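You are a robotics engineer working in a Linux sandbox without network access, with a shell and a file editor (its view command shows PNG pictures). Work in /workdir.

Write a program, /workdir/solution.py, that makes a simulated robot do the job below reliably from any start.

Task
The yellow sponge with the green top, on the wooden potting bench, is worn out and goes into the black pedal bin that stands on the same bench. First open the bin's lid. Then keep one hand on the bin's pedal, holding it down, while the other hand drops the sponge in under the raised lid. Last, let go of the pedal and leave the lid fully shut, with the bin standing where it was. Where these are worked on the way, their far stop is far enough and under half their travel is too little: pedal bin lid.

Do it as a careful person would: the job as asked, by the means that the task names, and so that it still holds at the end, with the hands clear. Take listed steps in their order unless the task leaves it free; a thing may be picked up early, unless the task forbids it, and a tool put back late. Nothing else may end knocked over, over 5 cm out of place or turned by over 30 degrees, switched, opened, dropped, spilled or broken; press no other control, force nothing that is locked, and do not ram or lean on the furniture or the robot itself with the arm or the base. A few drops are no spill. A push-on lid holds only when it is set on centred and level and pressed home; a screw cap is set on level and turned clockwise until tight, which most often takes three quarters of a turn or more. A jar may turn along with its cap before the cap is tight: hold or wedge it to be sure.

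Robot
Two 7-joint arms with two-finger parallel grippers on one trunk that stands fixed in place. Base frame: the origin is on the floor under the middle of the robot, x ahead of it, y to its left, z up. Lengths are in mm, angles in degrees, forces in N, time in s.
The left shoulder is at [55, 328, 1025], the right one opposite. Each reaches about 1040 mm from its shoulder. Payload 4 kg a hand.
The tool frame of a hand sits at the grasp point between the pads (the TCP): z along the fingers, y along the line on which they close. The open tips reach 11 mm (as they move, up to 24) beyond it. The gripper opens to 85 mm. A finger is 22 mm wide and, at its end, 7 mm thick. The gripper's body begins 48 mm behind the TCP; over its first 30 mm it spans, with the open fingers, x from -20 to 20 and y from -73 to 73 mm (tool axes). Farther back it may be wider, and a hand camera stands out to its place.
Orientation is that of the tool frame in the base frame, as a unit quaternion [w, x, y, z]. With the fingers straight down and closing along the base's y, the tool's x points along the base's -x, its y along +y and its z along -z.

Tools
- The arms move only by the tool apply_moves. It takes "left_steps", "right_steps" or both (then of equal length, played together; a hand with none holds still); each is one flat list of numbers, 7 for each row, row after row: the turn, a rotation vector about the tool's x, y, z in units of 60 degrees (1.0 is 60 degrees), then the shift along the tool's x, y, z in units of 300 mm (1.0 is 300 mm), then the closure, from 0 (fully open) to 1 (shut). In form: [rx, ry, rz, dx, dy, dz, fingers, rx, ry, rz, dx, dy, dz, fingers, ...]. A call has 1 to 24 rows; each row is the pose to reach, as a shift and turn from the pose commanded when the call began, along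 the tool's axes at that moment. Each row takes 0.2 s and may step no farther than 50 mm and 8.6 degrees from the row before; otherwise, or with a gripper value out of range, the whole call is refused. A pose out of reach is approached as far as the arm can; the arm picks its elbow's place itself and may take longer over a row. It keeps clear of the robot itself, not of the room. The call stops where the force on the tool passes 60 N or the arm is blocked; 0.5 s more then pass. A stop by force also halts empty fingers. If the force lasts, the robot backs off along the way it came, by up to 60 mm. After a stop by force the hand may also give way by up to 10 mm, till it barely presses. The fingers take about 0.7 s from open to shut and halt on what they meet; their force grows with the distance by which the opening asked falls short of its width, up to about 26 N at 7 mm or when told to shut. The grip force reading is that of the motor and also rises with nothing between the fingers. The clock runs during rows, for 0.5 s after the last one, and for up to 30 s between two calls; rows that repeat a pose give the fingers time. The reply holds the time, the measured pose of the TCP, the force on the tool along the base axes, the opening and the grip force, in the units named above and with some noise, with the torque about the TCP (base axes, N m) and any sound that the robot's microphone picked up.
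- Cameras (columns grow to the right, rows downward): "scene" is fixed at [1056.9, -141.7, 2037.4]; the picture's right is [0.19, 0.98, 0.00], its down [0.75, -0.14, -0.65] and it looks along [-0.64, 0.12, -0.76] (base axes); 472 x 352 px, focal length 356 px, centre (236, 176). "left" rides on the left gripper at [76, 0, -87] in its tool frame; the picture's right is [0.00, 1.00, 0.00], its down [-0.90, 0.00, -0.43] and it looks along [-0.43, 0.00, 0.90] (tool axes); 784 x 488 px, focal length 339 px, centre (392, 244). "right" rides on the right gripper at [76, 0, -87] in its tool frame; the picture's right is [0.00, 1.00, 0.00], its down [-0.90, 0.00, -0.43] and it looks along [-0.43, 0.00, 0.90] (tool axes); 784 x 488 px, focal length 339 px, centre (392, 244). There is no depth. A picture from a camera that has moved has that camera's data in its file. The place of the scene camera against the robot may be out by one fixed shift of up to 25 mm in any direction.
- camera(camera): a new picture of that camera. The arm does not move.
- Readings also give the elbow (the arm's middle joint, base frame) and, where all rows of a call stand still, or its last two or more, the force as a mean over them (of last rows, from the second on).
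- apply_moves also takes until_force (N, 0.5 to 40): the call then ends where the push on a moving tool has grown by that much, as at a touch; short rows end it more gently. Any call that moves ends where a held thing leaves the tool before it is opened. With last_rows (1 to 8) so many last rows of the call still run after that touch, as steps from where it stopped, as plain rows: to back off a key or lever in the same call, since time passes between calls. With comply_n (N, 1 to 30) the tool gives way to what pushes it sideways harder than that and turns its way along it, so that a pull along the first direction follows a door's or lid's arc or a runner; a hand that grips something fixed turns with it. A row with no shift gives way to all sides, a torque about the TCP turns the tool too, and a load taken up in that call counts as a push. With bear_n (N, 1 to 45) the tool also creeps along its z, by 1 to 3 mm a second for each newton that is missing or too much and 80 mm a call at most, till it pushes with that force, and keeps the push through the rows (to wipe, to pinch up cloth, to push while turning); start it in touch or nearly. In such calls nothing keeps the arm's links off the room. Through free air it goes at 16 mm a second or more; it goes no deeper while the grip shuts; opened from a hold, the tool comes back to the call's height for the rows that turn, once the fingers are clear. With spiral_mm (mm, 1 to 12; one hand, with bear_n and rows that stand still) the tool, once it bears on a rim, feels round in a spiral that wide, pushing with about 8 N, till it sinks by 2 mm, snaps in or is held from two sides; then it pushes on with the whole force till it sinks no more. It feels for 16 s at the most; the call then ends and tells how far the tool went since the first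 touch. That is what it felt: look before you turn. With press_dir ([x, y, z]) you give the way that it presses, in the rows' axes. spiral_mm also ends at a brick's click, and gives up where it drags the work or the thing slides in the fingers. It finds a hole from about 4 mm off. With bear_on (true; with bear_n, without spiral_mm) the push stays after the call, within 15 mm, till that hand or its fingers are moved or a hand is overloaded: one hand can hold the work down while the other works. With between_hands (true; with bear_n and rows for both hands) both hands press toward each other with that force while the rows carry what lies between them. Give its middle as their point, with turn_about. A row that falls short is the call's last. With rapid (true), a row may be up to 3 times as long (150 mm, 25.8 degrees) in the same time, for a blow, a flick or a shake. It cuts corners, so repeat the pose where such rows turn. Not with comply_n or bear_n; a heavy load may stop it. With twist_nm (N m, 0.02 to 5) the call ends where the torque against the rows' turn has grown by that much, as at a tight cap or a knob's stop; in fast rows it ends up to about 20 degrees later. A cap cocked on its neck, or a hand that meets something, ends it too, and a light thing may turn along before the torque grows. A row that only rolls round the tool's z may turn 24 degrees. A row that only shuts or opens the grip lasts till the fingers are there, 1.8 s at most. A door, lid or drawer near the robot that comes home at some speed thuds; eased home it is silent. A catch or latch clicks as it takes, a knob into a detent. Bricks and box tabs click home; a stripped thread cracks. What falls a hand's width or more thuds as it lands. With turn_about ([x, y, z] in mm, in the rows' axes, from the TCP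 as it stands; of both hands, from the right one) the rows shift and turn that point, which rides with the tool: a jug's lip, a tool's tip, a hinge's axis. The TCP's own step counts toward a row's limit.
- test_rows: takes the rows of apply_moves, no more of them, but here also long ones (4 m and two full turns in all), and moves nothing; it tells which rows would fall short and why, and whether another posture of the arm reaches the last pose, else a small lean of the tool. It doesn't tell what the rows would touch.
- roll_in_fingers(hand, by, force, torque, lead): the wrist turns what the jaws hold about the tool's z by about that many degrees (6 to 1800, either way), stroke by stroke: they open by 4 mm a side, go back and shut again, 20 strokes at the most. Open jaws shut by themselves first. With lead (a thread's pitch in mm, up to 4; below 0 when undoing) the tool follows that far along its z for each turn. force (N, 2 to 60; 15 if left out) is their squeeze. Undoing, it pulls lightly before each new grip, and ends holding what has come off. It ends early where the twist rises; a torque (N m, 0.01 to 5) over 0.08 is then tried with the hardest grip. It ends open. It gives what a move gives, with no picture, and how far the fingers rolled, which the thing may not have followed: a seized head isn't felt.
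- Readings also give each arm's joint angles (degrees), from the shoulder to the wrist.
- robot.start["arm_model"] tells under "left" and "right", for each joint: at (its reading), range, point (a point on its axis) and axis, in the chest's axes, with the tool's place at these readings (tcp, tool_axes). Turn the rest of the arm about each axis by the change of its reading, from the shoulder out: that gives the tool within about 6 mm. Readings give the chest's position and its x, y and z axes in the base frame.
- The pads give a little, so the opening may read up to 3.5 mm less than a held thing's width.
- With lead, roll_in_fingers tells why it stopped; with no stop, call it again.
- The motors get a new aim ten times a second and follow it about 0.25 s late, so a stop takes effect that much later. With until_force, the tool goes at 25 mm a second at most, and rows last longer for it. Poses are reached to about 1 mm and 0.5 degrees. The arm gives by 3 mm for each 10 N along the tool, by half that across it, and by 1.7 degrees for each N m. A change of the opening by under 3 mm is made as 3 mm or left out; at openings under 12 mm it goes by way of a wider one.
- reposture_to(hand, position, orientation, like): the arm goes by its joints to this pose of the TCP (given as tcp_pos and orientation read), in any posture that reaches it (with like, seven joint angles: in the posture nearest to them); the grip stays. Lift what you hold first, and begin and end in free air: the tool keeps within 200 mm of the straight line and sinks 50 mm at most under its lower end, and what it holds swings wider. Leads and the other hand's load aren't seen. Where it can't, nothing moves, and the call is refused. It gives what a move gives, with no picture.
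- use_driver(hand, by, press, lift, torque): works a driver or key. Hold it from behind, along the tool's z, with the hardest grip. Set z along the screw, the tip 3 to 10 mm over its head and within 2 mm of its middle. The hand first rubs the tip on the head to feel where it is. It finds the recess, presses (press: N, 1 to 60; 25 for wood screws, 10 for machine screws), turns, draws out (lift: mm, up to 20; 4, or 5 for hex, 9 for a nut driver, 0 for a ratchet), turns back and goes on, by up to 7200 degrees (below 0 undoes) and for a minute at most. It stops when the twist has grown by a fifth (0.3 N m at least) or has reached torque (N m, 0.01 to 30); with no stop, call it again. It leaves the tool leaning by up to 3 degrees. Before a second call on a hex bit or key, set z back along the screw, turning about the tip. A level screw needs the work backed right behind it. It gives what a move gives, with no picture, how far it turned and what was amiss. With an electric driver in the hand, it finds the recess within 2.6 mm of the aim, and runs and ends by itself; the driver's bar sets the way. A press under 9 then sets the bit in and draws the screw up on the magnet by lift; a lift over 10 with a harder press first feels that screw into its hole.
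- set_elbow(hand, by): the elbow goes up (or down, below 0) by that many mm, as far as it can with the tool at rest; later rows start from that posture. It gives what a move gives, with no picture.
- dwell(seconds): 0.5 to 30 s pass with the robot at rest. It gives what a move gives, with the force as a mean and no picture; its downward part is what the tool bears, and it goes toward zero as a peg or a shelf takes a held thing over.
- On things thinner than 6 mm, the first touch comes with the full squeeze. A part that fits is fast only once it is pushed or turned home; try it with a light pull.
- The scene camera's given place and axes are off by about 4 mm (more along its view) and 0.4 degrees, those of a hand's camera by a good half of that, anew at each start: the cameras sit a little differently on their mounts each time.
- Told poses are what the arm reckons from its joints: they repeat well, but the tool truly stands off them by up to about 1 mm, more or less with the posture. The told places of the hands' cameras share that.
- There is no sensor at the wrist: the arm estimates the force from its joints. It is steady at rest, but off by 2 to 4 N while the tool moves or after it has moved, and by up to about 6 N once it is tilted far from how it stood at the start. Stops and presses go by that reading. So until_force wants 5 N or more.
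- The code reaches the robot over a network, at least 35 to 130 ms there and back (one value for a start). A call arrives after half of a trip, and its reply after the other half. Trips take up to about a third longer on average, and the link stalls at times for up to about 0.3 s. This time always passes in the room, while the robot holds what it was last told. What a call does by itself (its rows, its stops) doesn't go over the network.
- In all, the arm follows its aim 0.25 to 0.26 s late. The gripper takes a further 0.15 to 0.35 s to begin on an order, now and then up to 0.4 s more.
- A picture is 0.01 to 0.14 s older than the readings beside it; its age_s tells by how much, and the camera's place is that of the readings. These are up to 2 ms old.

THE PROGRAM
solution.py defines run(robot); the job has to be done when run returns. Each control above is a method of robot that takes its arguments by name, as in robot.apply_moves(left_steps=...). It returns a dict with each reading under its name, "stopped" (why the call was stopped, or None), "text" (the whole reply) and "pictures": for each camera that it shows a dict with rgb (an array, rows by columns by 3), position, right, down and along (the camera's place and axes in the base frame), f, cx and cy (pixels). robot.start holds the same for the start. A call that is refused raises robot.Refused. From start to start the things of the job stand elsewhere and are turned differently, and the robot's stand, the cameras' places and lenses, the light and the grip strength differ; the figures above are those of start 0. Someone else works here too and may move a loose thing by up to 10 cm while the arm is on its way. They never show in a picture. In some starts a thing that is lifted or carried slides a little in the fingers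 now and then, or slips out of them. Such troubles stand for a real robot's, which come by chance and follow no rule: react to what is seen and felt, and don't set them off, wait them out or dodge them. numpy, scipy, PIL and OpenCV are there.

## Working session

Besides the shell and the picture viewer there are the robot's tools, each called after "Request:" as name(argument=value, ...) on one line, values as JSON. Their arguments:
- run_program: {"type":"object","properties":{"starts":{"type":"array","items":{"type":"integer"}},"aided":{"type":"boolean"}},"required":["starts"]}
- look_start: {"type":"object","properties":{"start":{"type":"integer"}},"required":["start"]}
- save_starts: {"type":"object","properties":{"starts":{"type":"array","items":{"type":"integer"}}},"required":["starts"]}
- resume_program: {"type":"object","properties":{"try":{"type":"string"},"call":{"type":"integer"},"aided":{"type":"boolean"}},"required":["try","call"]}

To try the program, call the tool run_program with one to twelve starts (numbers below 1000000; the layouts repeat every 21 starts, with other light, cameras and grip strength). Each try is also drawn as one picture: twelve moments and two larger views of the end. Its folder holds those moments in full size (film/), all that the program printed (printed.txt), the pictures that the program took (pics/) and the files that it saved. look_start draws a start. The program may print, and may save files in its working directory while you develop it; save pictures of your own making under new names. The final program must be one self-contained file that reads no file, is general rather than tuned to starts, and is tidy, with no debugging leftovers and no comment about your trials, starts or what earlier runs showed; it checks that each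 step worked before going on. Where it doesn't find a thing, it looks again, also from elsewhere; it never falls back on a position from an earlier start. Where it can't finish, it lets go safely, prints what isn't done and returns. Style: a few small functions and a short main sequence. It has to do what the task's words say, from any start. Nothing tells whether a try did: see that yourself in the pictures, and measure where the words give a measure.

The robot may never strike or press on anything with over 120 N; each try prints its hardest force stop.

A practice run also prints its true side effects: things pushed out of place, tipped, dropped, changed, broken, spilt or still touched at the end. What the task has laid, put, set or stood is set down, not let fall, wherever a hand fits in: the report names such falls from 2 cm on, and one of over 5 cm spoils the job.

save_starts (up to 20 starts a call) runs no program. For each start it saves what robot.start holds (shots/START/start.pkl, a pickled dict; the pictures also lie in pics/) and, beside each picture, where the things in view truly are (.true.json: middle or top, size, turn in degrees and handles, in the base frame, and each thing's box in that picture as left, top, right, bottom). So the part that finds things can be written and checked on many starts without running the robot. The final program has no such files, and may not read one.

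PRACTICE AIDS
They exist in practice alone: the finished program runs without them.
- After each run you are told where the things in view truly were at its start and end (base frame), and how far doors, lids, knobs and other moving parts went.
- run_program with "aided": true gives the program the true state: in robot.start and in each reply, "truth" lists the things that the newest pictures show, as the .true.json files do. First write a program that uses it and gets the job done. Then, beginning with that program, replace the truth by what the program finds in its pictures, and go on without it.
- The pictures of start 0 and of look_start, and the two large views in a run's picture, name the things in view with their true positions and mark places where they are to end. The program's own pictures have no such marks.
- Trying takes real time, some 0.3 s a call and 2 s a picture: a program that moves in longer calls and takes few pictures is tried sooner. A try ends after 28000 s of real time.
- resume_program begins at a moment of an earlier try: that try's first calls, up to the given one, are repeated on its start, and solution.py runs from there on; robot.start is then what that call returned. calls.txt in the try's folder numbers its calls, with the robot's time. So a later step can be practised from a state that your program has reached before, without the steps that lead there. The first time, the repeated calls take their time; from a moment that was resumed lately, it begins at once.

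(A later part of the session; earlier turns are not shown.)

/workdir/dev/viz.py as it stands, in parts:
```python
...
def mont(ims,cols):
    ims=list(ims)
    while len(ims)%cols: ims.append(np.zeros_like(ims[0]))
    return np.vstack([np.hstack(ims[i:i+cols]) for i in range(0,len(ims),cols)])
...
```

Request:
run_program(starts=[105,106,107,108,109,110,111,112,113,114,115])

```text
start 105: the program ran to its end; ended at 109 s after 54 calls; force stops 0; side effects: none; picture: runs/015_start105/film.png
truly, at the start (base frame, mm): pedal bin lid middle [671.0, -32.0, 1243.0], turned to -0.0 degrees (shut 0.0, open 94.0); pedal middle [673.0, -181.0, 919.0], turned to -0.0 degrees (shut 0.0, open 6.0); sponge middle [592.0, 158.0, 896.0]; pedal bin middle [671.0, -31.0, 1052.0], turned 1.0 degrees; torn cardboard piece middle [632.0, 369.0, 886.0], turned 0.0 degrees; kitchen scale tare button middle [644.0, 435.0, 899.0], slid to -0.0 (shut 0.0, open 2.0); curved rim offcut middle [641.0, -206.0, 882.0], turned 0.0 degrees
truly, at the end (base frame, mm): pedal bin lid middle [671.0, -32.0, 1243.0], turned to -0.0 degrees (shut 0.0, open 94.0); pedal middle [673.0, -181.0, 919.0], turned to -0.0 degrees (shut 0.0, open 6.0); pedal bin middle [671.0, -31.0, 1052.0], turned 1.0 degrees
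truly, parts that move: pedal bin lid turns from 0 (shut) to 94 (open) degrees: -0 at the start, -0 to 68.2 on the way, -0 at the end; pedal turns from 0 (shut) to 6 (open) degrees: -0 at the start, -0 to 6.5 on the way, -0 at the end; kitchen scale tare button slides from 0 (shut) to 2 (open) mm: -0 at the start, -0 to -0 on the way, -0 at the end; desk fan vanes turns from 0 (shut) to 180 (open) degrees: 0 at the start, 0 to 0 on the way, 0 at the end; desk fan speed dial turns from 0 (shut) to 120 (open) degrees: 0 at the start, 0 to 0 on the way, 0 at the end
Done: the sponge is in the bin and the lid is shut.

start 106: the program ran to its end; ended at 103 s after 54 calls; force stops 0; side effects: none; picture: runs/015_start106/film.png
truly, at the start (base frame, mm): pedal bin lid middle [679.0, -120.0, 1243.0], turned to -0.0 degrees (shut 0.0, open 94.0); pedal middle [530.0, -120.0, 919.0], turned to -0.0 degrees (shut 0.0, open 6.0); sponge middle [561.0, 76.0, 896.0]; pedal bin middle [680.0, -120.0, 1052.0], turned -90.0 degrees; kitchen scale tare button middle [544.0, 285.0, 899.0], slid to -0.0 (shut 0.0, open 2.0); curved rim offcut middle [541.0, -356.0, 882.0], turned 0.0 degrees; torn cardboard piece middle [532.0, 219.0, 886.0], turned 0.0 degrees; kitchen scale middle [630.0, 340.0, 889.0], turned -90.0 degrees; soil scoop middle [620.0, 580.0, 901.0], turned -10.0 degrees; enamel mug middle [710.0, 120.0, 920.0], turned 30.0 degrees
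truly, at the end (base frame, mm): pedal bin lid middle [679.0, -120.0, 1243.0], turned to -0.0 degrees (shut 0.0, open 94.0); pedal middle [530.0, -120.0, 919.0], turned to -0.0 degrees (shut 0.0, open 6.0); pedal bin middle [680.0, -120.0, 1052.0], turned -90.0 degrees
truly, parts that move: pedal bin lid turns from 0 (shut) to 94 (open) degrees: -0 at the start, -0 to 68.2 on the way, -0 at the end; pedal turns from 0 (shut) to 6 (open) degrees: -0 at the start, -0 to 6.5 on the way, -0 at the end; kitchen scale tare button slides from 0 (shut) to 2 (open) mm: -0 at the start, -0 to -0 on the way, -0 at the end; small spray bottle trigger turns from 0 (shut) to 20 (open) degrees: -0 at the start, -0 to -0 on the way, -0 at the end; desk fan vanes turns from 0 (shut) to 180 (open) degrees: 0 at the start, 0 to 0 on the way, 0 at the end
Done: the sponge is in the bin and the lid is shut.

start 107: the program ran to its end; ended at 105 s after 53 calls; force stops 0; side effects: none; picture: runs/015_start107/film.png
truly, at the start (base frame, mm): pedal bin lid middle [729.0, -120.0, 1243.0], turned to -0.0 degrees (shut 0.0, open 94.0); pedal middle [580.0, -120.0, 919.0], turned to -0.0 degrees (shut 0.0, open 6.0); sponge middle [613.0, 110.0, 896.0]; pedal bin middle [730.0, -120.0, 1052.0], turned -90.0 degrees; kitchen scale tare button middle [594.0, 285.0, 899.0], slid to -0.0 (shut 0.0, open 2.0); curved rim offcut middle [591.0, -356.0, 882.0], turned 0.0 degrees; torn cardboard piece middle [582.0, 219.0, 886.0], turned 0.0 degrees; kitchen scale middle [680.0, 340.0, 889.0], turned -90.0 degrees; soil scoop middle [670.0, 580.0, 901.0], turned -10.0 degrees
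truly, at the end (base frame, mm): pedal bin lid middle [729.0, -120.0, 1243.0], turned to -0.0 degrees (shut 0.0, open 94.0); pedal middle [580.0, -120.0, 919.0], turned to -0.0 degrees (shut 0.0, open 6.0); pedal bin middle [730.0, -120.0, 1052.0], turned -90.0 degrees
truly, parts that move: pedal bin lid turns from 0 (shut) to 94 (open) degrees: -0 at the start, -0 to 68.2 on the way, -0 at the end; pedal turns from 0 (shut) to 6 (open) degrees: -0 at the start, -0 to 6.5 on the way, -0 at the end; kitchen scale tare button slides from 0 (shut) to 2 (open) mm: -0 at the start, -0 to -0 on the way, -0 at the end; small spray bottle trigger turns from 0 (shut) to 20 (open) degrees: -0 at the start, -0 to -0 on the way, -0 at the end; desk fan vanes turns from 0 (shut) to 180 (open) degrees: 0 at the start, 0 to 0 on the way, 0 at the end; right potting bench drawer slides from 0 (shut) to 385 (open) mm: -0 at the start, -0 to -0 on the way, -0 at the end; desk fan speed dial turns from 0 (shut) to 120 (open) degrees: 0 at the start, 0 to 0 on the way, 0 at the end
Done: the sponge is in the bin and the lid is shut.

start 108: the program ran to its end; ended at 98 s after 53 calls; force stops 0; side effects: none; picture: runs/015_start108/film.png
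truly, at the start (base frame, mm): pedal bin lid middle [608.0, -221.0, 1243.0], turned to -0.0 degrees (shut 0.0, open 94.0); pedal middle [614.0, -72.0, 919.0], turned to -0.0 degrees (shut 0.0, open 6.0); sponge middle [560.0, -7.0, 896.0]; pedal bin middle [608.0, -222.0, 1052.0], turned 178.0 degrees; curved rim offcut middle [541.0, -456.0, 882.0], turned 0.0 degrees; kitchen scale middle [630.0, 240.0, 889.0], turned -90.0 degrees; torn cardboard piece middle [532.0, 119.0, 886.0], turned 0.0 degrees; soil scoop middle [620.0, 480.0, 901.0], turned -10.0 degrees
truly, at the end (base frame, mm): pedal bin lid middle [608.0, -221.0, 1243.0], turned to -0.0 degrees (shut 0.0, open 94.0); pedal middle [614.0, -72.0, 919.0], turned to -0.0 degrees (shut 0.0, open 6.0); pedal bin middle [608.0, -222.0, 1052.0], turned 178.0 degrees
truly, parts that move: pedal bin lid turns from 0 (shut) to 94 (open) degrees: -0 at the start, -0 to 68.2 on the way, -0 at the end; pedal turns from 0 (shut) to 6 (open) degrees: -0 at the start, -0 to 6.5 on the way, -0 at the end; kitchen scale tare button slides from 0 (shut) to 2 (open) mm: -0 at the start, -0 to -0 on the way, -0 at the end; small spray bottle trigger turns from 0 (shut) to 20 (open) degrees: -0 at the start, -0 to -0 on the way, -0 at the end; desk fan speed dial turns from 0 (shut) to 120 (open) degrees: 0 at the start, 0 to 0 on the way, 0 at the end; desk fan vanes turns from 0 (shut) to 180 (open) degrees: 0 at the start, 0 to 0 on the way, 0 at the end
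Done: the sponge is in the bin and the lid is shut.

start 109: the program ran to its end; ended at 105 s after 53 calls; force stops 0; side effects: none; picture: runs/015_start109/film.png
truly, at the start (base frame, mm): pedal bin lid middle [679.0, -170.0, 1243.0], turned to -0.0 degrees (shut 0.0, open 94.0); pedal middle [530.0, -170.0, 919.0], turned to -0.0 degrees (shut 0.0, open 6.0); sponge middle [527.0, 19.0, 896.0]; pedal bin middle [680.0, -170.0, 1052.0], turned -90.0 degrees; curved rim offcut middle [541.0, -406.0, 882.0], turned 0.0 degrees; kitchen scale tare button middle [544.0, 235.0, 899.0], slid to -0.0 (shut 0.0, open 2.0); torn cardboard piece middle [532.0, 169.0, 886.0], turned 0.0 degrees; kitchen scale middle [630.0, 290.0, 889.0], turned -90.0 degrees; soil scoop middle [620.0, 530.0, 901.0], turned -10.0 degrees
truly, at the end (base frame, mm): pedal bin lid middle [679.0, -170.0, 1243.0], turned to -0.0 degrees (shut 0.0, open 94.0); pedal middle [530.0, -170.0, 919.0], turned to -0.0 degrees (shut 0.0, open 6.0); pedal bin middle [680.0, -170.0, 1052.0], turned -90.0 degrees
truly, parts that move: pedal bin lid turns from 0 (shut) to 94 (open) degrees: -0 at the start, -0 to 68.2 on the way, -0 at the end; pedal turns from 0 (shut) to 6 (open) degrees: -0 at the start, -0 to 6.5 on the way, -0 at the end; kitchen scale tare button slides from 0 (shut) to 2 (open) mm: -0 at the start, -0 to -0 on the way, -0 at the end; right potting bench drawer slides from 0 (shut) to 385 (open) mm: -0 at the start, -0 to -0 on the way, -0 at the end; desk fan speed dial turns from 0 (shut) to 120 (open) degrees: 0 at the start, 0 to 0 on the way, 0 at the end; desk fan vanes turns from 0 (shut) to 180 (open) degrees: 0 at the start, 0 to 0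 on the way, 0 at the end
Done: the sponge is in the bin and the lid is shut.

start 110: the program ran to its end; ended at 107 s after 54 calls; force stops 0; side effects: none; picture: runs/015_start110/film.png
truly, at the start (base frame, mm): pedal bin lid middle [729.0, -120.0, 1243.0], turned to -0.0 degrees (shut 0.0, open 94.0); pedal middle [580.0, -120.0, 919.0], turned to -0.0 degrees (shut 0.0, open 6.0); sponge middle [564.0, 105.0, 896.0]; pedal bin middle [730.0, -120.0, 1052.0], turned -90.0 degrees; kitchen scale tare button middle [594.0, 285.0, 899.0], slid to -0.0 (shut 0.0, open 2.0); curved rim offcut middle [591.0, -356.0, 882.0], turned 0.0 degrees; torn cardboard piece middle [582.0, 219.0, 886.0], turned 0.0 degrees; kitchen scale middle [680.0, 340.0, 889.0], turned -90.0 degrees; soil scoop middle [670.0, 580.0, 901.0], turned -10.0 degrees
truly, at the end (base frame, mm): pedal bin lid middle [729.0, -120.0, 1243.0], turned to -0.0 degrees (shut 0.0, open 94.0); pedal middle [580.0, -120.0, 919.0], turned to -0.0 degrees (shut 0.0, open 6.0); pedal bin middle [730.0, -120.0, 1052.0], turned -90.0 degrees
truly, parts that move: pedal bin lid turns from 0 (shut) to 94 (open) degrees: -0 at the start, -0 to 68.2 on the way, -0 at the end; pedal turns from 0 (shut) to 6 (open) degrees: -0 at the start, -0 to 6.5 on the way, -0 at the end; kitchen scale tare button slides from 0 (shut) to 2 (open) mm: -0 at the start, -0 to -0 on the way, -0 at the end; desk fan vanes turns from 0 (shut) to 180 (open) degrees: 0 at the start, 0 to 0 on the way, 0 at the end; right potting bench drawer slides from 0 (shut) to 385 (open) mm: -0 at the start, -0 to -0 on the way, -0 at the end; desk fan speed dial turns from 0 (shut) to 120 (open) degrees: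 0 at the start, 0 to 0 on the way, 0 at the end
Done: the sponge is in the bin and the lid is shut.

start 111: the program ran to its end; ended at 123 s after 62 calls; force stops 0; side effects: none; picture: runs/015_start111/film.png
truly, at the start (base frame, mm): pedal bin lid middle [679.0, -170.0, 1243.0], turned to -0.0 degrees (shut 0.0, open 94.0); pedal middle [530.0, -170.0, 919.0], turned to -0.0 degrees (shut 0.0, open 6.0); sponge middle [547.0, 15.0, 896.0]; pedal bin middle [680.0, -170.0, 1052.0], turned -90.0 degrees; curved rim offcut middle [541.0, -406.0, 882.0], turned 0.0 degrees; kitchen scale tare button middle [544.0, 235.0, 899.0], slid to -0.0 (shut 0.0, open 2.0); torn cardboard piece middle [532.0, 169.0, 886.0], turned 0.0 degrees; kitchen scale middle [630.0, 290.0, 889.0], turned -90.0 degrees; soil scoop middle [620.0, 530.0, 901.0], turned -10.0 degrees
truly, at the end (base frame, mm): pedal bin lid middle [679.0, -170.0, 1243.0], turned to -0.0 degrees (shut 0.0, open 94.0); pedal middle [530.0, -170.0, 919.0], turned to -0.0 degrees (shut 0.0, open 6.0); pedal bin middle [680.0, -170.0, 1052.0], turned -90.0 degrees
truly, parts that move: pedal bin lid turns from 0 (shut) to 94 (open) degrees: -0 at the start, -0 to 68.2 on the way, -0 at the end; pedal turns from 0 (shut) to 6 (open) degrees: -0 at the start, -0 to 6.5 on the way, -0 at the end; kitchen scale tare button slides from 0 (shut) to 2 (open) mm: -0 at the start, -0 to -0 on the way, -0 at the end; small spray bottle trigger turns from 0 (shut) to 20 (open) degrees: -0 at the start, -0 to -0 on the way, -0 at the end; desk fan vanes turns from 0 (shut) to 180 (open) degrees: 0 at the start, 0 to 0 on the way, 0 at the end; desk fan speed dial turns from 0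 (shut) to 120 (open) degrees: 0 at the start, 0 to 0 on the way, 0 at the end
Done: the sponge is in the bin and the lid is shut.

start 112: the program ran to its end; ended at 103 s after 53 calls; force stops 0; side effects: none; picture: runs/015_start112/film.png
truly, at the start (base frame, mm): pedal bin lid middle [627.0, -25.0, 1243.0], turned to -0.0 degrees (shut 0.0, open 94.0); pedal middle [585.0, 118.0, 919.0], turned to -0.0 degrees (shut 0.0, open 6.0); sponge middle [597.0, 232.0, 896.0]; pedal bin middle [627.0, -26.0, 1052.0], turned -164.0 degrees; kitchen scale tare button middle [594.0, 385.0, 899.0], slid to -0.0 (shut 0.0, open 2.0); torn cardboard piece middle [582.0, 319.0, 886.0], turned 0.0 degrees; curved rim offcut middle [591.0, -256.0, 882.0], turned 0.0 degrees; kitchen scale middle [680.0, 440.0, 889.0], turned -90.0 degrees
truly, at the end (base frame, mm): pedal bin lid middle [627.0, -25.0, 1243.0], turned to -0.0 degrees (shut 0.0, open 94.0); pedal middle [585.0, 118.0, 919.0], turned to -0.0 degrees (shut 0.0, open 6.0); pedal bin middle [627.0, -26.0, 1052.0], turned -164.0 degrees
truly, parts that move: pedal bin lid turns from 0 (shut) to 94 (open) degrees: -0 at the start, -0 to 68.2 on the way, -0 at the end; pedal turns from 0 (shut) to 6 (open) degrees: -0 at the start, -0 to 6.5 on the way, -0 at the end; kitchen scale tare button slides from 0 (shut) to 2 (open) mm: -0 at the start, -0 to -0 on the way, -0 at the end; desk fan vanes turns from 0 (shut) to 180 (open) degrees: 0 at the start, 0 to 0 on the way, 0 at the end
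Done: the sponge is in the bin and the lid is shut.

start 113: the program ran to its end; ended at 104 s after 55 calls; force stops 0; side effects: none; picture: runs/015_start113/film.png
truly, at the start (base frame, mm): pedal bin lid middle [659.0, -87.0, 1243.0], turned to -0.0 degrees (shut 0.0, open 94.0); pedal middle [665.0, -236.0, 919.0], turned to -0.0 degrees (shut 0.0, open 6.0); sponge middle [667.0, 150.0, 896.0]; pedal bin middle [659.0, -86.0, 1052.0], turned 2.0 degrees; kitchen scale tare button middle [644.0, 335.0, 899.0], slid to -0.0 (shut 0.0, open 2.0); curved rim offcut middle [641.0, -306.0, 882.0], turned 0.0 degrees; torn cardboard piece middle [632.0, 269.0, 886.0], turned 0.0 degrees; kitchen scale middle [730.0, 390.0, 889.0], turned -90.0 degrees
truly, at the end (base frame, mm): pedal bin lid middle [659.0, -87.0, 1243.0], turned to -0.0 degrees (shut 0.0, open 94.0); pedal middle [665.0, -236.0, 919.0], turned to -0.0 degrees (shut 0.0, open 6.0); pedal bin middle [659.0, -86.0, 1052.0], turned 2.0 degrees
truly, parts that move: pedal bin lid turns from 0 (shut) to 94 (open) degrees: -0 at the start, -0 to 68.2 on the way, -0 at the end; pedal turns from 0 (shut) to 6 (open) degrees: -0 at the start, -0 to 6.5 on the way, -0 at the end; kitchen scale tare button slides from 0 (shut) to 2 (open) mm: -0 at the start, -0 to -0 on the way, -0 at the end; small spray bottle trigger turns from 0 (shut) to 20 (open) degrees: -0 at the start, -0 to -0 on the way, -0 at the end; desk fan vanes turns from 0 (shut) to 180 (open) degrees: 0 at the start, 0 to 0 on the way, 0 at the end; desk fan speed dial turns from 0 (shut) to 120 (open) degrees: 0 at the start, 0 to 0 on the way, 0 at the end
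Done: the sponge is in the bin and the lid is shut.

start 114: the program ran to its end; ended at 116 s after 60 calls; force stops 0; side effects: none; picture: runs/015_start114/film.png
truly, at the start (base frame, mm): pedal bin lid middle [729.0, -220.0, 1243.0], turned to -0.0 degrees (shut 0.0, open 94.0); pedal middle [580.0, -220.0, 919.0], turned to -0.0 degrees (shut 0.0, open 6.0); sponge middle [598.0, -26.0, 896.0]; pedal bin middle [730.0, -220.0, 1052.0], turned -90.0 degrees; curved rim offcut middle [591.0, -456.0, 882.0], turned 0.0 degrees; torn cardboard piece middle [582.0, 119.0, 886.0], turned 0.0 degrees; kitchen scale middle [680.0, 240.0, 889.0], turned -90.0 degrees; soil scoop middle [670.0, 480.0, 901.0], turned -10.0 degrees
truly, at the end (base frame, mm): pedal bin lid middle [729.0, -220.0, 1243.0], turned to -0.0 degrees (shut 0.0, open 94.0); pedal middle [580.0, -220.0, 919.0], turned to -0.0 degrees (shut 0.0, open 6.0); pedal bin middle [730.0, -220.0, 1052.0], turned -90.0 degrees
truly, parts that move: pedal bin lid turns from 0 (shut) to 94 (open) degrees: -0 at the start, -0 to 68.2 on the way, -0 at the end; pedal turns from 0 (shut) to 6 (open) degrees: -0 at the start, -0 to 6.5 on the way, -0 at the end; kitchen scale tare button slides from 0 (shut) to 2 (open) mm: -0 at the start, -0 to -0 on the way, -0 at the end; small spray bottle trigger turns from 0 (shut) to 20 (open) degrees: -0 at the start, -0 to -0 on the way, -0 at the end; desk fan vanes turns from 0 (shut) to 180 (open) degrees: 0 at the start, 0 to 0 on the way, 0 at the end; desk fan speed dial turns from 0 (shut) to 120 (open) degrees: 0 at the start, 0 to 0 on the way, 0 at the end
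Done: the sponge is in the bin and the lid is shut.

start 115: the program ran to its end; ended at 115 s after 56 calls; force stops 0; side effects: none; picture: runs/015_start115/film.png
truly, at the start (base frame, mm): pedal bin lid middle [679.0, -120.0, 1243.0], turned to -0.0 degrees (shut 0.0, open 94.0); pedal middle [530.0, -120.0, 919.0], turned to -0.0 degrees (shut 0.0, open 6.0); sponge middle [542.0, 114.0, 896.0]; pedal bin middle [680.0, -120.0, 1052.0], turned -90.0 degrees; kitchen scale tare button middle [544.0, 285.0, 899.0], slid to -0.0 (shut 0.0, open 2.0); curved rim offcut middle [541.0, -356.0, 882.0], turned 0.0 degrees; torn cardboard piece middle [532.0, 219.0, 886.0], turned 0.0 degrees; kitchen scale middle [630.0, 340.0, 889.0], turned -90.0 degrees; soil scoop middle [620.0, 580.0, 901.0], turned -10.0 degrees; enamel mug middle [710.0, 120.0, 920.0], turned 30.0 degrees
truly, at the end (base frame, mm): pedal bin lid middle [679.0, -120.0, 1243.0], turned to -0.0 degrees (shut 0.0, open 94.0); pedal middle [530.0, -120.0, 919.0], turned to -0.0 degrees (shut 0.0, open 6.0); pedal bin middle [680.0, -120.0, 1052.0], turned -90.0 degrees
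truly, parts that move: pedal bin lid turns from 0 (shut) to 94 (open) degrees: -0 at the start, -0 to 68.2 on the way, -0 at the end; pedal turns from 0 (shut) to 6 (open) degrees: -0 at the start, -0 to 6.5 on the way, -0 at the end; kitchen scale tare button slides from 0 (shut) to 2 (open) mm: -0 at the start, -0 to -0 on the way, -0 at the end; small spray bottle trigger turns from 0 (shut) to 20 (open) degrees: -0 at the start, -0 to -0 on the way, -0 at the end; desk fan vanes turns from 0 (shut) to 180 (open) degrees: 0 at the start, 0 to 0 on the way, 0 at the end; right potting bench drawer slides from 0 (shut) to 385 (open) mm: -0 at the start, -0 to -0 on the way, -0 at the end; desk fan speed dial turns from 0 (shut) to 120 (open) degrees: 0 at the start, 0 to 0 on the way, 0 at the end
Done: the sponge is in the bin and the lid is shut.
```

View /workdir/runs/015_start111/film.png

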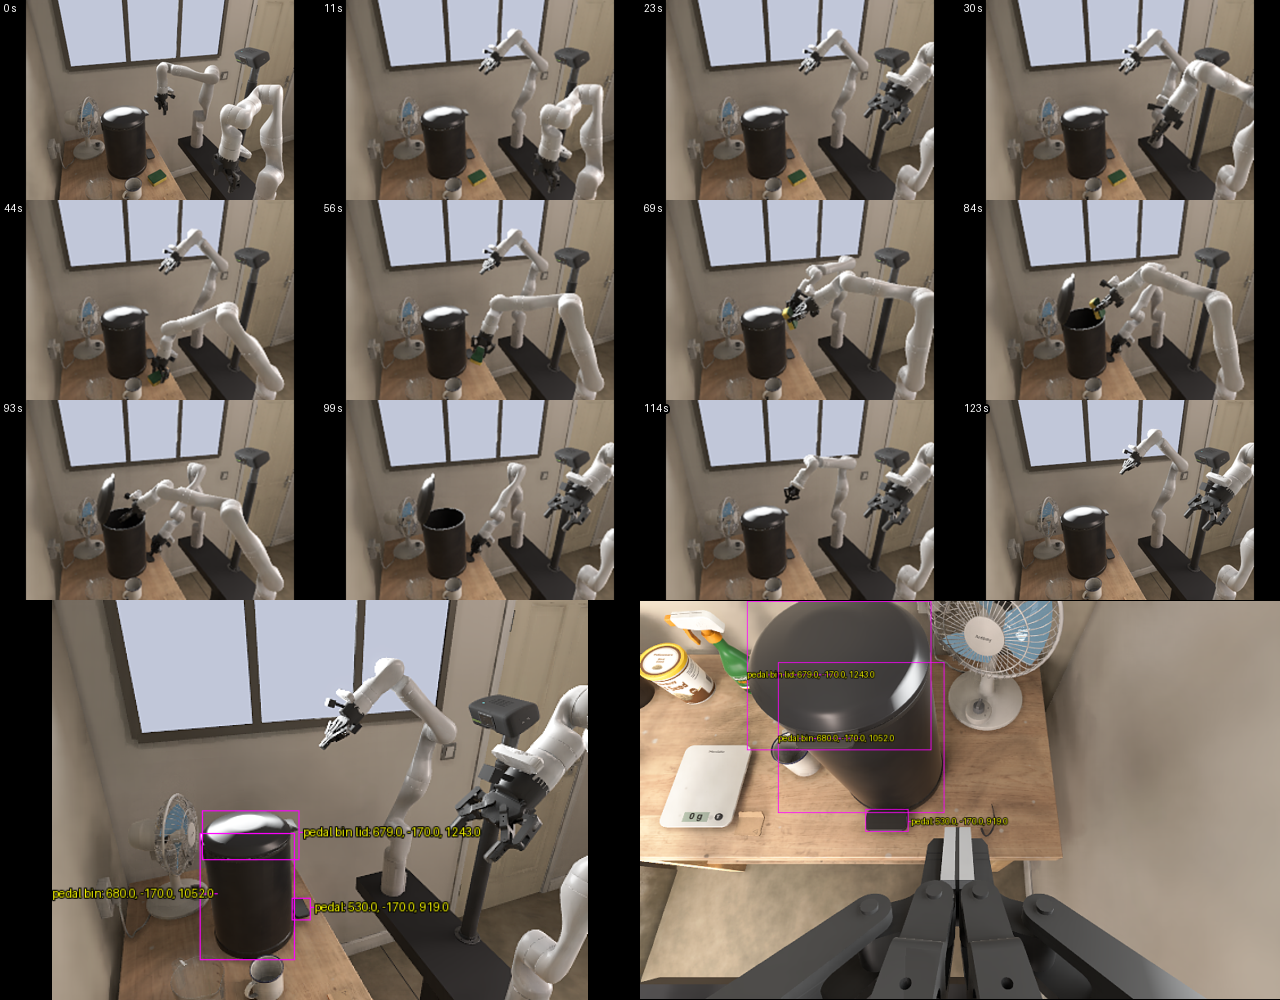

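```bash
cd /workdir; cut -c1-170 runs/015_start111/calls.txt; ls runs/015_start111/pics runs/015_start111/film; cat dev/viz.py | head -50
```

```text
1 2.9 s reposture_to
2 5.5 s reposture_to
3 8.2 s reposture_to
4 10.8 s reposture_to
5 13.2 s reposture_to
6 15.1 s reposture_to
7 17.6 s reposture_to
8 20.3 s reposture_to
9 22.9 s reposture_to
10 22.9 s camera
11 23.0 s camera
12 26.9 s apply_moves
13 29.9 s reposture_to
14 32.6 s reposture_to
15 35.2 s reposture_to
16 35.3 s camera
17 36.9 s apply_moves
18 38.2 s reposture_to
19 38.2 s camera
20 44.5 s apply_moves
21 44.5 s camera
22 46.8 s apply_moves
23 48.6 s apply_moves
24 50.9 s apply_moves
25 56.0 s reposture_to
26 58.4 s reposture_to
27 60.5 s reposture_to
28 62.5 s reposture_to
29 66.2 s reposture_to
30 68.7 s reposture_to
31 70.6 s reposture_to
32 72.5 s reposture_to
33 72.6 s camera
34 77.4 s apply_moves
35 80.3 s apply_moves
36 81.1 s apply_moves
37 81.8 s apply_moves
38 84.3 s reposture_to
39 86.2 s reposture_to
40 86.2 s camera
41 86.3 s camera
42 91.3 s apply_moves
43 93.0 s apply_moves
44 93.1 s camera
45 94.7 s apply_moves
46 97.3 s reposture_to
47 99.4 s reposture_to
48 102.0 s apply_moves
49 106.7 s apply_moves
50 108.3 s apply_moves
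51 112.0 s reposture_to
52 114.4 s reposture_to
53 116.4 s reposture_to
54 118.4 s reposture_to
55 119.2 s reposture_to
56 120.7 s reposture_to
57 120.8 s camera
58 120.9 s camera
59 121.7 s reposture_to
60 122.4 s reposture_to
61 122.5 s camera
62 122.6 s camera
runs/015_start111/film:
00_0s.png
01_11s.png
02_23s.png
03_30s.png
04_44s.png
05_56s.png
06_69s.png
07_84s.png
08_93s.png
09_99s.png
10_114s.png
11_123s.png

runs/015_start111/pics:
000_left.json
000_left.png
000_right.json
000_right.png
000_scene.json
000_scene.png
014_right.json
014_right.png
015_left.json
015_left.png
022_left.json
022_left.png
025_left.json
025_left.png
028_left.json
028_left.png
044_right.json
044_right.png
053_left.json
053_left.png
054_scene.json
054_scene.png
058_left.json
058_left.png
075_right.json
075_right.png
076_left.json
076_left.png
079_right.json
079_right.png
080_left.json
080_left.png
import numpy as np, cv2, json, pickle
def load(path):
    p={k:np.array(v) for k,v in json.load(open(path[:-4]+'.json')).items()}
    p['rgb']=cv2.imread(path)[:,:,::-1].copy(); return p
def proj(p,X):
    d=np.asarray(X,float)-p['position']; z=d@p['along']
    return np.stack([p['cx']+p['f']*(d@p['right'])/z,p['cy']+p['f']*(d@p['down'])/z],-1),z
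def back(p,u,v,z):
    d=p['along']+(u-p['cx'])/p['f']*p['right']+(v-p['cy'])/p['f']*p['down']
    return p['position']+d*(z-p['position'][2])/d[2]
def ortho(p,z=880,x=(200,1200),y=(-900,900),s=2):
    X,Y=np.meshgrid(np.arange(x[1],x[0],-s),np.arange(y[1],y[0],-s),indexing='ij')
    uv,d=proj(p,np.stack([X,Y,X*0+z],-1)); uv[d<=0]=-1
    im=cv2.remap(p['rgb'],uv[...,0].astype('f4')-.5,uv[...,1].astype('f4')-.5,cv2.INTER_LINEAR)[:,:,::-1].copy()
    for a in range(x[0],x[1],100): cv2.line(im,(0,int((x[1]-a)/s)),(im.shape[1],int((x[1]-a)/s)),(255,255,0),1); cv2.putText(im,str(a),(2,int((x[1]-a)/s)-2),0,.4,(0,0,255))
    for a in range(y[0],y[1],100): cv2.line(im,(int((y[1]-a)/s),0),(int((y[1]-a)/s),im.shape[0]),(255,255,0),1); cv2.putText(im,str(a),(int((y[1]-a)/s)+2,12),0,.4,(0,0,255))
    return im
def mont(ims,cols):
    ims=list(ims)
    while len(ims)%cols: ims.append(np.zeros_like(ims[0]))
    return np.vstack([np.hstack(ims[i:i+cols]) for i in range(0,len(ims),cols)])
def tri(obs):
    A=np.zeros((3,3));b=np.zeros(3)
    for p,(u,v) in obs:
        d=p['along']+(u-p['cx'])/p['f']*p['right']+(v-p['cy'])/p['f']*p['down']; d=d/np.linalg.norm(d)
        M=np.eye(3)-np.outer(d,d); A+=M; b+=M@p['position']
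    return np.linalg.solve(A,b)
def shot(i,c='scene'): return pickle.load(open(f'/workdir/shots/{i}/start.pkl','rb'))['pictures'][c]
def npz(f):
    d=dict(np.load(f)); d['truth']={t['name']:t for t in json.loads(str(d['truth']))}
    for k in('f','cx','cy','width'): d[k]=float(d[k])
    return d
def sheet(files,cols=3,scale=.65,out='/workdir/pics/o.png'):
    ims=[]
    for f in files:
        im=npz(f)['rgb'][:,:,::-1] if f.endswith('npz') else cv2.imread(f)
        h=int(488*scale); w=int(784*scale); im=cv2.resize(im,(int(im.shape[1]*h/im.shape[0]),h),interpolation=cv2.INTER_AREA); o=np.zeros((h,w,3),'u1'); o[:,:im.shape[1]]=im[:,:w]
        cv2.putText(o,f.split('runs/')[-1].replace('/pics','')[-38:],(4,14),0,.45,(0,255,255),1); ims.append(o)
    cv2.imwrite(out,mont(ims,cols))
if __name__=='__main__':
    import sys; sheet(sys.argv[3:],int(sys.argv[1]),float(sys.argv[2]))
```

Request:
run_program(starts=[116,117,118,119,120,121,122,123,124,125])

```text
start 116: the program ran to its end; ended at 111 s after 55 calls; force stops 0; side effects: none; picture: runs/016_start116/film.png
truly, at the start (base frame, mm): pedal bin lid middle [679.0, -70.0, 1243.0], turned to -0.0 degrees (shut 0.0, open 94.0); pedal middle [530.0, -70.0, 919.0], turned to -0.0 degrees (shut 0.0, open 6.0); sponge middle [495.0, 61.0, 896.0]; pedal bin middle [680.0, -70.0, 1052.0], turned -90.0 degrees; kitchen scale tare button middle [544.0, 335.0, 899.0], slid to -0.0 (shut 0.0, open 2.0); curved rim offcut middle [541.0, -306.0, 882.0], turned 0.0 degrees; torn cardboard piece middle [532.0, 269.0, 886.0], turned 0.0 degrees; kitchen scale middle [630.0, 390.0, 889.0], turned -90.0 degrees; enamel mug middle [710.0, 170.0, 920.0], turned 30.0 degrees
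truly, at the end (base frame, mm): pedal bin lid middle [679.0, -70.0, 1243.0], turned to -0.0 degrees (shut 0.0, open 94.0); pedal middle [530.0, -70.0, 919.0], turned to -0.0 degrees (shut 0.0, open 6.0); pedal bin middle [680.0, -70.0, 1052.0], turned -90.0 degrees
truly, parts that move: pedal bin lid turns from 0 (shut) to 94 (open) degrees: -0 at the start, -0 to 68.2 on the way, -0 at the end; pedal turns from 0 (shut) to 6 (open) degrees: -0 at the start, -0 to 6.5 on the way, -0 at the end; kitchen scale tare button slides from 0 (shut) to 2 (open) mm: -0 at the start, -0 to -0 on the way, -0 at the end; desk fan vanes turns from 0 (shut) to 180 (open) degrees: 0 at the start, 0 to 0 on the way, 0 at the end; right potting bench drawer slides from 0 (shut) to 385 (open) mm: -0 at the start, -0 to -0 on the way, -0 at the end; desk fan speed dial turns from 0 (shut) to 120 (open) degrees: 0 at the start, 0 to 0 on the way, 0 at the end
Done: the sponge is in the bin and the lid is shut.

start 117: the program ran to its end; ended at 100 s after 52 calls; force stops 0; side effects: none; picture: runs/016_start117/film.png
truly, at the start (base frame, mm): pedal bin lid middle [729.0, -120.0, 1243.0], turned to -0.0 degrees (shut 0.0, open 94.0); pedal middle [580.0, -120.0, 919.0], turned to -0.0 degrees (shut 0.0, open 6.0); sponge middle [586.0, 110.0, 896.0]; pedal bin middle [730.0, -120.0, 1052.0], turned -90.0 degrees; kitchen scale tare button middle [594.0, 285.0, 899.0], slid to -0.0 (shut 0.0, open 2.0); curved rim offcut middle [591.0, -356.0, 882.0], turned 0.0 degrees; torn cardboard piece middle [582.0, 219.0, 886.0], turned 0.0 degrees; kitchen scale middle [680.0, 340.0, 889.0], turned -90.0 degrees; soil scoop middle [670.0, 580.0, 901.0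], turned -10.0 degrees
truly, at the end (base frame, mm): pedal bin lid middle [729.0, -120.0, 1243.0], turned to -0.0 degrees (shut 0.0, open 94.0); pedal middle [580.0, -120.0, 919.0], turned to -0.0 degrees (shut 0.0, open 6.0); pedal bin middle [730.0, -120.0, 1052.0], turned -90.0 degrees
truly, parts that move: pedal bin lid turns from 0 (shut) to 94 (open) degrees: -0 at the start, -0 to 68.2 on the way, -0 at the end; pedal turns from 0 (shut) to 6 (open) degrees: -0 at the start, -0 to 6.5 on the way, -0 at the end; kitchen scale tare button slides from 0 (shut) to 2 (open) mm: -0 at the start, -0 to -0 on the way, -0 at the end; desk fan vanes turns from 0 (shut) to 180 (open) degrees: 0 at the start, 0 to 0 on the way, 0 at the end; right potting bench drawer slides from 0 (shut) to 385 (open) mm: -0 at the start, -0 to -0 on the way, -0 at the end; desk fan speed dial turns from 0 (shut) to 120 (open) degrees: 0 at the start, 0 to 0 on the way, 0 at the end
Done: the sponge is in the bin and the lid is shut.

start 118: the program ran to its end; ended at 101 s after 49 calls; force stops 0; side effects: none; picture: runs/016_start118/film.png
truly, at the start (base frame, mm): pedal bin lid middle [615.0, -111.0, 1243.0], turned to -0.0 degrees (shut 0.0, open 94.0); pedal middle [577.0, 33.0, 919.0], turned to -0.0 degrees (shut 0.0, open 6.0); sponge middle [560.0, 127.0, 896.0]; pedal bin middle [615.0, -112.0, 1052.0], turned -165.0 degrees; kitchen scale tare button middle [594.0, 285.0, 899.0], slid to -0.0 (shut 0.0, open 2.0); curved rim offcut middle [591.0, -356.0, 882.0], turned 0.0 degrees; torn cardboard piece middle [582.0, 219.0, 886.0], turned 0.0 degrees; kitchen scale middle [680.0, 340.0, 889.0], turned -90.0 degrees; soil scoop middle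 [670.0, 580.0, 901.0], turned -10.0 degrees
truly, at the end (base frame, mm): pedal bin lid middle [615.0, -111.0, 1243.0], turned to -0.0 degrees (shut 0.0, open 94.0); pedal middle [577.0, 33.0, 919.0], turned to -0.0 degrees (shut 0.0, open 6.0); pedal bin middle [615.0, -112.0, 1052.0], turned -165.0 degrees
truly, parts that move: pedal bin lid turns from 0 (shut) to 94 (open) degrees: -0 at the start, -0 to 68.2 on the way, -0 at the end; pedal turns from 0 (shut) to 6 (open) degrees: -0 at the start, -0 to 6.5 on the way, -0 at the end; kitchen scale tare button slides from 0 (shut) to 2 (open) mm: -0 at the start, -0 to -0 on the way, -0 at the end; desk fan vanes turns from 0 (shut) to 180 (open) degrees: 0 at the start, 0 to 0 on the way, 0 at the end
Done: the sponge is in the bin and the lid is shut.

start 119: the program ran to its end; ended at 116 s after 60 calls; force stops 0; side effects: none; picture: runs/016_start119/film.png
truly, at the start (base frame, mm): pedal bin lid middle [683.0, -125.0, 1243.0], turned to -0.0 degrees (shut 0.0, open 94.0); pedal middle [536.0, -103.0, 919.0], turned to -0.0 degrees (shut 0.0, open 6.0); sponge middle [651.0, 105.0, 896.0]; pedal bin middle [684.0, -125.0, 1052.0], turned -98.0 degrees; kitchen scale tare button middle [644.0, 335.0, 899.0], slid to -0.0 (shut 0.0, open 2.0); curved rim offcut middle [641.0, -306.0, 882.0], turned 0.0 degrees; torn cardboard piece middle [632.0, 269.0, 886.0], turned 0.0 degrees; kitchen scale middle [730.0, 390.0, 889.0], turned -90.0 degrees
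truly, at the end (base frame, mm): pedal bin lid middle [683.0, -125.0, 1243.0], turned to -0.0 degrees (shut 0.0, open 94.0); pedal middle [536.0, -103.0, 919.0], turned to -0.0 degrees (shut 0.0, open 6.0); pedal bin middle [684.0, -125.0, 1052.0], turned -98.0 degrees
truly, parts that move: pedal bin lid turns from 0 (shut) to 94 (open) degrees: -0 at the start, -0 to 68.2 on the way, -0 at the end; pedal turns from 0 (shut) to 6 (open) degrees: -0 at the start, -0 to 6.5 on the way, -0 at the end; kitchen scale tare button slides from 0 (shut) to 2 (open) mm: -0 at the start, -0 to -0 on the way, -0 at the end; small spray bottle trigger turns from 0 (shut) to 20 (open) degrees: -0 at the start, -0 to -0 on the way, -0 at the end; right potting bench drawer slides from 0 (shut) to 385 (open) mm: -0 at the start, -0 to -0 on the way, -0 at the end; desk fan vanes turns from 0 (shut) to 180 (open) degrees: 0 at the start, 0 to 0 on the way, 0 at the end; desk fan speed dial turns from 0 (shut) to 120 (open) degrees: 0 at the start, 0 to 0 on the way, 0 at the end
Done: the sponge is in the bin and the lid is shut.

start 120: the program ran to its end; ended at 116 s after 57 calls; force stops 0; side effects: none; picture: runs/016_start120/film.png
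truly, at the start (base frame, mm): pedal bin lid middle [671.0, 360.0, 1243.0], turned to -0.0 degrees (shut 0.0, open 94.0); pedal middle [566.0, 255.0, 919.0], turned to -0.0 degrees (shut 0.0, open 6.0); sponge middle [411.0, 433.0, 896.0]; pedal bin middle [672.0, 361.0, 1052.0], turned -45.0 degrees; torn cardboard piece middle [327.0, 496.0, 886.0], turned 45.0 degrees; kitchen scale tare button middle [289.0, 551.0, 899.0], slid to -0.0 (shut 0.0, open 2.0); enamel mug middle [523.0, 552.0, 920.0], turned 75.0 degrees; kitchen scale middle [311.0, 651.0, 889.0], turned -45.0 degrees
truly, at the end (base frame, mm): pedal bin lid middle [671.0, 360.0, 1243.0], turned to -0.0 degrees (shut 0.0, open 94.0); pedal middle [566.0, 255.0, 919.0], turned to -0.0 degrees (shut 0.0, open 6.0); pedal bin middle [672.0, 361.0, 1052.0], turned -45.0 degrees
truly, parts that move: pedal bin lid turns from 0 (shut) to 94 (open) degrees: -0 at the start, -0 to 68.2 on the way, -0 at the end; pedal turns from 0 (shut) to 6 (open) degrees: -0 at the start, -0 to 6.5 on the way, -0 at the end; kitchen scale tare button slides from 0 (shut) to 2 (open) mm: -0 at the start, -0 to -0 on the way, -0 at the end; right potting bench drawer slides from 0 (shut) to 385 (open) mm: -0 at the start, -0 to -0 on the way, -0 at the end; small spray bottle trigger turns from 0 (shut) to 20 (open) degrees: -0 at the start, -0 to -0 on the way, -0 at the end; desk fan speed dial turns from 0 (shut) to 120 (open) degrees: 0 at the start, 0 to 0 on the way, 0 at the end; desk fan vanes turns from 0 (shut) to 180 (open) degrees: 0 at the start, 0 to 0 on the way, 0 at the end
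Done: the sponge is in the bin and the lid is shut.

start 121: the program ran to its end; ended at 112 s after 56 calls; force stops 0; side effects: none; picture: runs/016_start121/film.png
truly, at the start (base frame, mm): pedal bin lid middle [729.0, -120.0, 1243.0], turned to -0.0 degrees (shut 0.0, open 94.0); pedal middle [580.0, -120.0, 919.0], turned to -0.0 degrees (shut 0.0, open 6.0); sponge middle [535.0, 37.0, 896.0]; pedal bin middle [730.0, -120.0, 1052.0], turned -90.0 degrees; kitchen scale tare button middle [594.0, 285.0, 899.0], slid to -0.0 (shut 0.0, open 2.0); curved rim offcut middle [591.0, -356.0, 882.0], turned 0.0 degrees; torn cardboard piece middle [582.0, 219.0, 886.0], turned 0.0 degrees; kitchen scale middle [680.0, 340.0, 889.0], turned -90.0 degrees; soil scoop middle [670.0, 580.0, 901.0], turned -10.0 degrees
truly, at the end (base frame, mm): pedal bin lid middle [729.0, -120.0, 1243.0], turned to -0.0 degrees (shut 0.0, open 94.0); pedal middle [580.0, -120.0, 919.0], turned to -0.0 degrees (shut 0.0, open 6.0); pedal bin middle [730.0, -120.0, 1052.0], turned -90.0 degrees
truly, parts that move: pedal bin lid turns from 0 (shut) to 94 (open) degrees: -0 at the start, -0 to 68.2 on the way, -0 at the end; pedal turns from 0 (shut) to 6 (open) degrees: -0 at the start, -0 to 6.5 on the way, -0 at the end; kitchen scale tare button slides from 0 (shut) to 2 (open) mm: -0 at the start, -0 to -0 on the way, -0 at the end; desk fan vanes turns from 0 (shut) to 180 (open) degrees: 0 at the start, 0 to 0 on the way, 0 at the end; desk fan speed dial turns from 0 (shut) to 120 (open) degrees: 0 at the start, 0 to 0 on the way, 0 at the end; right potting bench drawer slides from 0 (shut) to 385 (open) mm: -0 at the start, -0 to -0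 on the way, -0 at the end
Done: the sponge is in the bin and the lid is shut.

start 122: the program ran to its end; ended at 101 s after 53 calls; force stops 0; side effects: none; picture: runs/016_start122/film.png
truly, at the start (base frame, mm): pedal bin lid middle [573.0, -326.0, 1243.0], turned to -0.0 degrees (shut 0.0, open 94.0); pedal middle [607.0, -181.0, 919.0], turned to -0.0 degrees (shut 0.0, open 6.0); sponge middle [512.0, -54.0, 896.0]; pedal bin middle [573.0, -327.0, 1052.0], turned 167.0 degrees; curved rim offcut middle [541.0, -506.0, 882.0], turned 0.0 degrees; soil scoop middle [620.0, 430.0, 901.0], turned -10.0 degrees; kitchen scale middle [630.0, 190.0, 889.0], turned -90.0 degrees; torn cardboard piece middle [532.0, 69.0, 886.0], turned 0.0 degrees
truly, at the end (base frame, mm): pedal bin lid middle [573.0, -326.0, 1243.0], turned to -0.0 degrees (shut 0.0, open 94.0); pedal middle [607.0, -181.0, 919.0], turned to -0.0 degrees (shut 0.0, open 6.0); pedal bin middle [573.0, -327.0, 1052.0], turned 167.0 degrees
truly, parts that move: pedal bin lid turns from 0 (shut) to 94 (open) degrees: -0 at the start, -0 to 68.2 on the way, -0 at the end; pedal turns from 0 (shut) to 6 (open) degrees: -0 at the start, -0 to 6.5 on the way, -0 at the end; kitchen scale tare button slides from 0 (shut) to 2 (open) mm: -0 at the start, -0 to -0 on the way, -0 at the end; small spray bottle trigger turns from 0 (shut) to 20 (open) degrees: -0 at the start, -0 to -0 on the way, -0 at the end; desk fan speed dial turns from 0 (shut) to 120 (open) degrees: 0 at the start, 0 to 0 on the way, 0 at the end; desk fan vanes turns from 0 (shut) to 180 (open) degrees: 0 at the start, 0 to 0 on the way, 0 at the end
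Done: the sponge is in the bin and the lid is shut.

start 123: the program ran to its end; ended at 109 s after 57 calls; force stops 0; side effects: none; picture: runs/016_start123/film.png
truly, at the start (base frame, mm): pedal bin lid middle [672.0, -159.0, 1243.0], turned to -0.0 degrees (shut 0.0, open 94.0); pedal middle [526.0, -129.0, 919.0], turned to -0.0 degrees (shut 0.0, open 6.0); sponge middle [626.0, 77.0, 896.0]; pedal bin middle [673.0, -159.0, 1052.0], turned -101.0 degrees; curved rim offcut middle [641.0, -406.0, 882.0], turned 0.0 degrees; kitchen scale tare button middle [644.0, 235.0, 899.0], slid to -0.0 (shut 0.0, open 2.0); torn cardboard piece middle [632.0, 169.0, 886.0], turned 0.0 degrees; kitchen scale middle [730.0, 290.0, 889.0], turned -90.0 degrees
truly, at the end (base frame, mm): pedal bin lid middle [672.0, -159.0, 1243.0], turned to -0.0 degrees (shut 0.0, open 94.0); pedal middle [526.0, -129.0, 919.0], turned to -0.0 degrees (shut 0.0, open 6.0); pedal bin middle [673.0, -159.0, 1052.0], turned -101.0 degrees
truly, parts that move: pedal bin lid turns from 0 (shut) to 94 (open) degrees: -0 at the start, -0 to 68.2 on the way, -0 at the end; pedal turns from 0 (shut) to 6 (open) degrees: -0 at the start, -0 to 6.5 on the way, -0 at the end; kitchen scale tare button slides from 0 (shut) to 2 (open) mm: -0 at the start, -0 to -0 on the way, -0 at the end; right potting bench drawer slides from 0 (shut) to 385 (open) mm: -0 at the start, -0 to -0 on the way, -0 at the end; desk fan vanes turns from 0 (shut) to 180 (open) degrees: 0 at the start, 0 to 0 on the way, 0 at the end
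Done: the sponge is in the bin and the lid is shut.

start 124: the program ran to its end; ended at 111 s after 55 calls; force stops 0; side effects: none; picture: runs/016_start124/film.png
truly, at the start (base frame, mm): pedal bin lid middle [779.0, -270.0, 1243.0], turned to -0.0 degrees (shut 0.0, open 94.0); pedal middle [630.0, -270.0, 919.0], turned to -0.0 degrees (shut 0.0, open 6.0); sponge middle [586.0, -59.0, 896.0]; pedal bin middle [780.0, -270.0, 1052.0], turned -90.0 degrees; curved rim offcut middle [641.0, -506.0, 882.0], turned 0.0 degrees; kitchen scale tare button middle [644.0, 135.0, 899.0], slid to -0.0 (shut 0.0, open 2.0); soil scoop middle [720.0, 430.0, 901.0], turned -10.0 degrees; torn cardboard piece middle [632.0, 69.0, 886.0], turned 0.0 degrees
truly, at the end (base frame, mm): pedal bin lid middle [779.0, -270.0, 1243.0], turned to -0.0 degrees (shut 0.0, open 94.0); pedal middle [630.0, -270.0, 919.0], turned to -0.0 degrees (shut 0.0, open 6.0); pedal bin middle [780.0, -270.0, 1052.0], turned -90.0 degrees
truly, parts that move: pedal bin lid turns from 0 (shut) to 94 (open) degrees: -0 at the start, -0 to 68.2 on the way, -0 at the end; pedal turns from 0 (shut) to 6 (open) degrees: -0 at the start, -0 to 6.5 on the way, -0 at the end; kitchen scale tare button slides from 0 (shut) to 2 (open) mm: -0 at the start, -0 to -0 on the way, -0 at the end; right potting bench drawer slides from 0 (shut) to 385 (open) mm: -0 at the start, -0 to -0 on the way, -0 at the end; desk fan speed dial turns from 0 (shut) to 120 (open) degrees: 0 at the start, 0 to 0 on the way, 0 at the end; desk fan vanes turns from 0 (shut) to 180 (open) degrees: 0 at the start, 0 to 0 on the way, 0 at the end
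Done: the sponge is in the bin and the lid is shut.

start 125: the program ran to its end; ended at 112 s after 57 calls; force stops 0; side effects: none; picture: runs/016_start125/film.png
truly, at the start (base frame, mm): pedal bin lid middle [729.0, -120.0, 1243.0], turned to -0.0 degrees (shut 0.0, open 94.0); pedal middle [580.0, -120.0, 919.0], turned to -0.0 degrees (shut 0.0, open 6.0); sponge middle [604.0, 98.0, 896.0]; pedal bin middle [730.0, -120.0, 1052.0], turned -90.0 degrees; kitchen scale tare button middle [594.0, 285.0, 899.0], slid to -0.0 (shut 0.0, open 2.0); curved rim offcut middle [591.0, -356.0, 882.0], turned 0.0 degrees; torn cardboard piece middle [582.0, 219.0, 886.0], turned 0.0 degrees; kitchen scale middle [680.0, 340.0, 889.0], turned -90.0 degrees; soil scoop middle [670.0, 580.0, 901.0], turned -10.0 degrees
truly, at the end (base frame, mm): pedal bin lid middle [729.0, -120.0, 1243.0], turned to -0.0 degrees (shut 0.0, open 94.0); pedal middle [580.0, -120.0, 919.0], turned to -0.0 degrees (shut 0.0, open 6.0); pedal bin middle [730.0, -120.0, 1052.0], turned -90.0 degrees
truly, parts that move: pedal bin lid turns from 0 (shut) to 94 (open) degrees: -0 at the start, -0 to 68.2 on the way, -0 at the end; pedal turns from 0 (shut) to 6 (open) degrees: -0 at the start, -0 to 6.5 on the way, -0 at the end; kitchen scale tare button slides from 0 (shut) to 2 (open) mm: -0 at the start, -0 to -0 on the way, -0 at the end; small spray bottle trigger turns from 0 (shut) to 20 (open) degrees: -0 at the start, -0 to -0 on the way, -0 at the end; desk fan vanes turns from 0 (shut) to 180 (open) degrees: 0 at the start, 0 to 0 on the way, 0 at the end; desk fan speed dial turns from 0 (shut) to 120 (open) degrees: 0 at the start, 0 to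 0 on the way, 0 at the end; right potting bench drawer slides from 0 (shut) to 385 (open) mm: -0 at the start, -0 to -0 on the way, -0 at the end
Done: the sponge is in the bin and the lid is shut.
```

```bash
cd /workdir
python3 - <<'EOF'
import glob, cv2, numpy as np, json, sys
sys.path.insert(0,'dev')
from viz import *
ims=[]
for d in sorted(glob.glob('runs/015_start*')+glob.glob('runs/016_start*')):
    fs=sorted(glob.glob(d+'/pics/*.png'))
    i=[k for k,f in enumerate(fs) if f.endswith('scene.png')][-1]
    im=cv2.imread(fs[i+1]).astype('f4')/255
    im=(im**0.6*255).astype('u1')
    im=cv2.resize(im,(392,244),interpolation=cv2.INTER_AREA)
    cv2.putText(im,d[-3:],(4,16),0,.6,(0,255,255),2)
    ims.append(im)
cv2.imwrite('pics/o.png',mont(ims,4))
EOF
```

```text
(no output)
```

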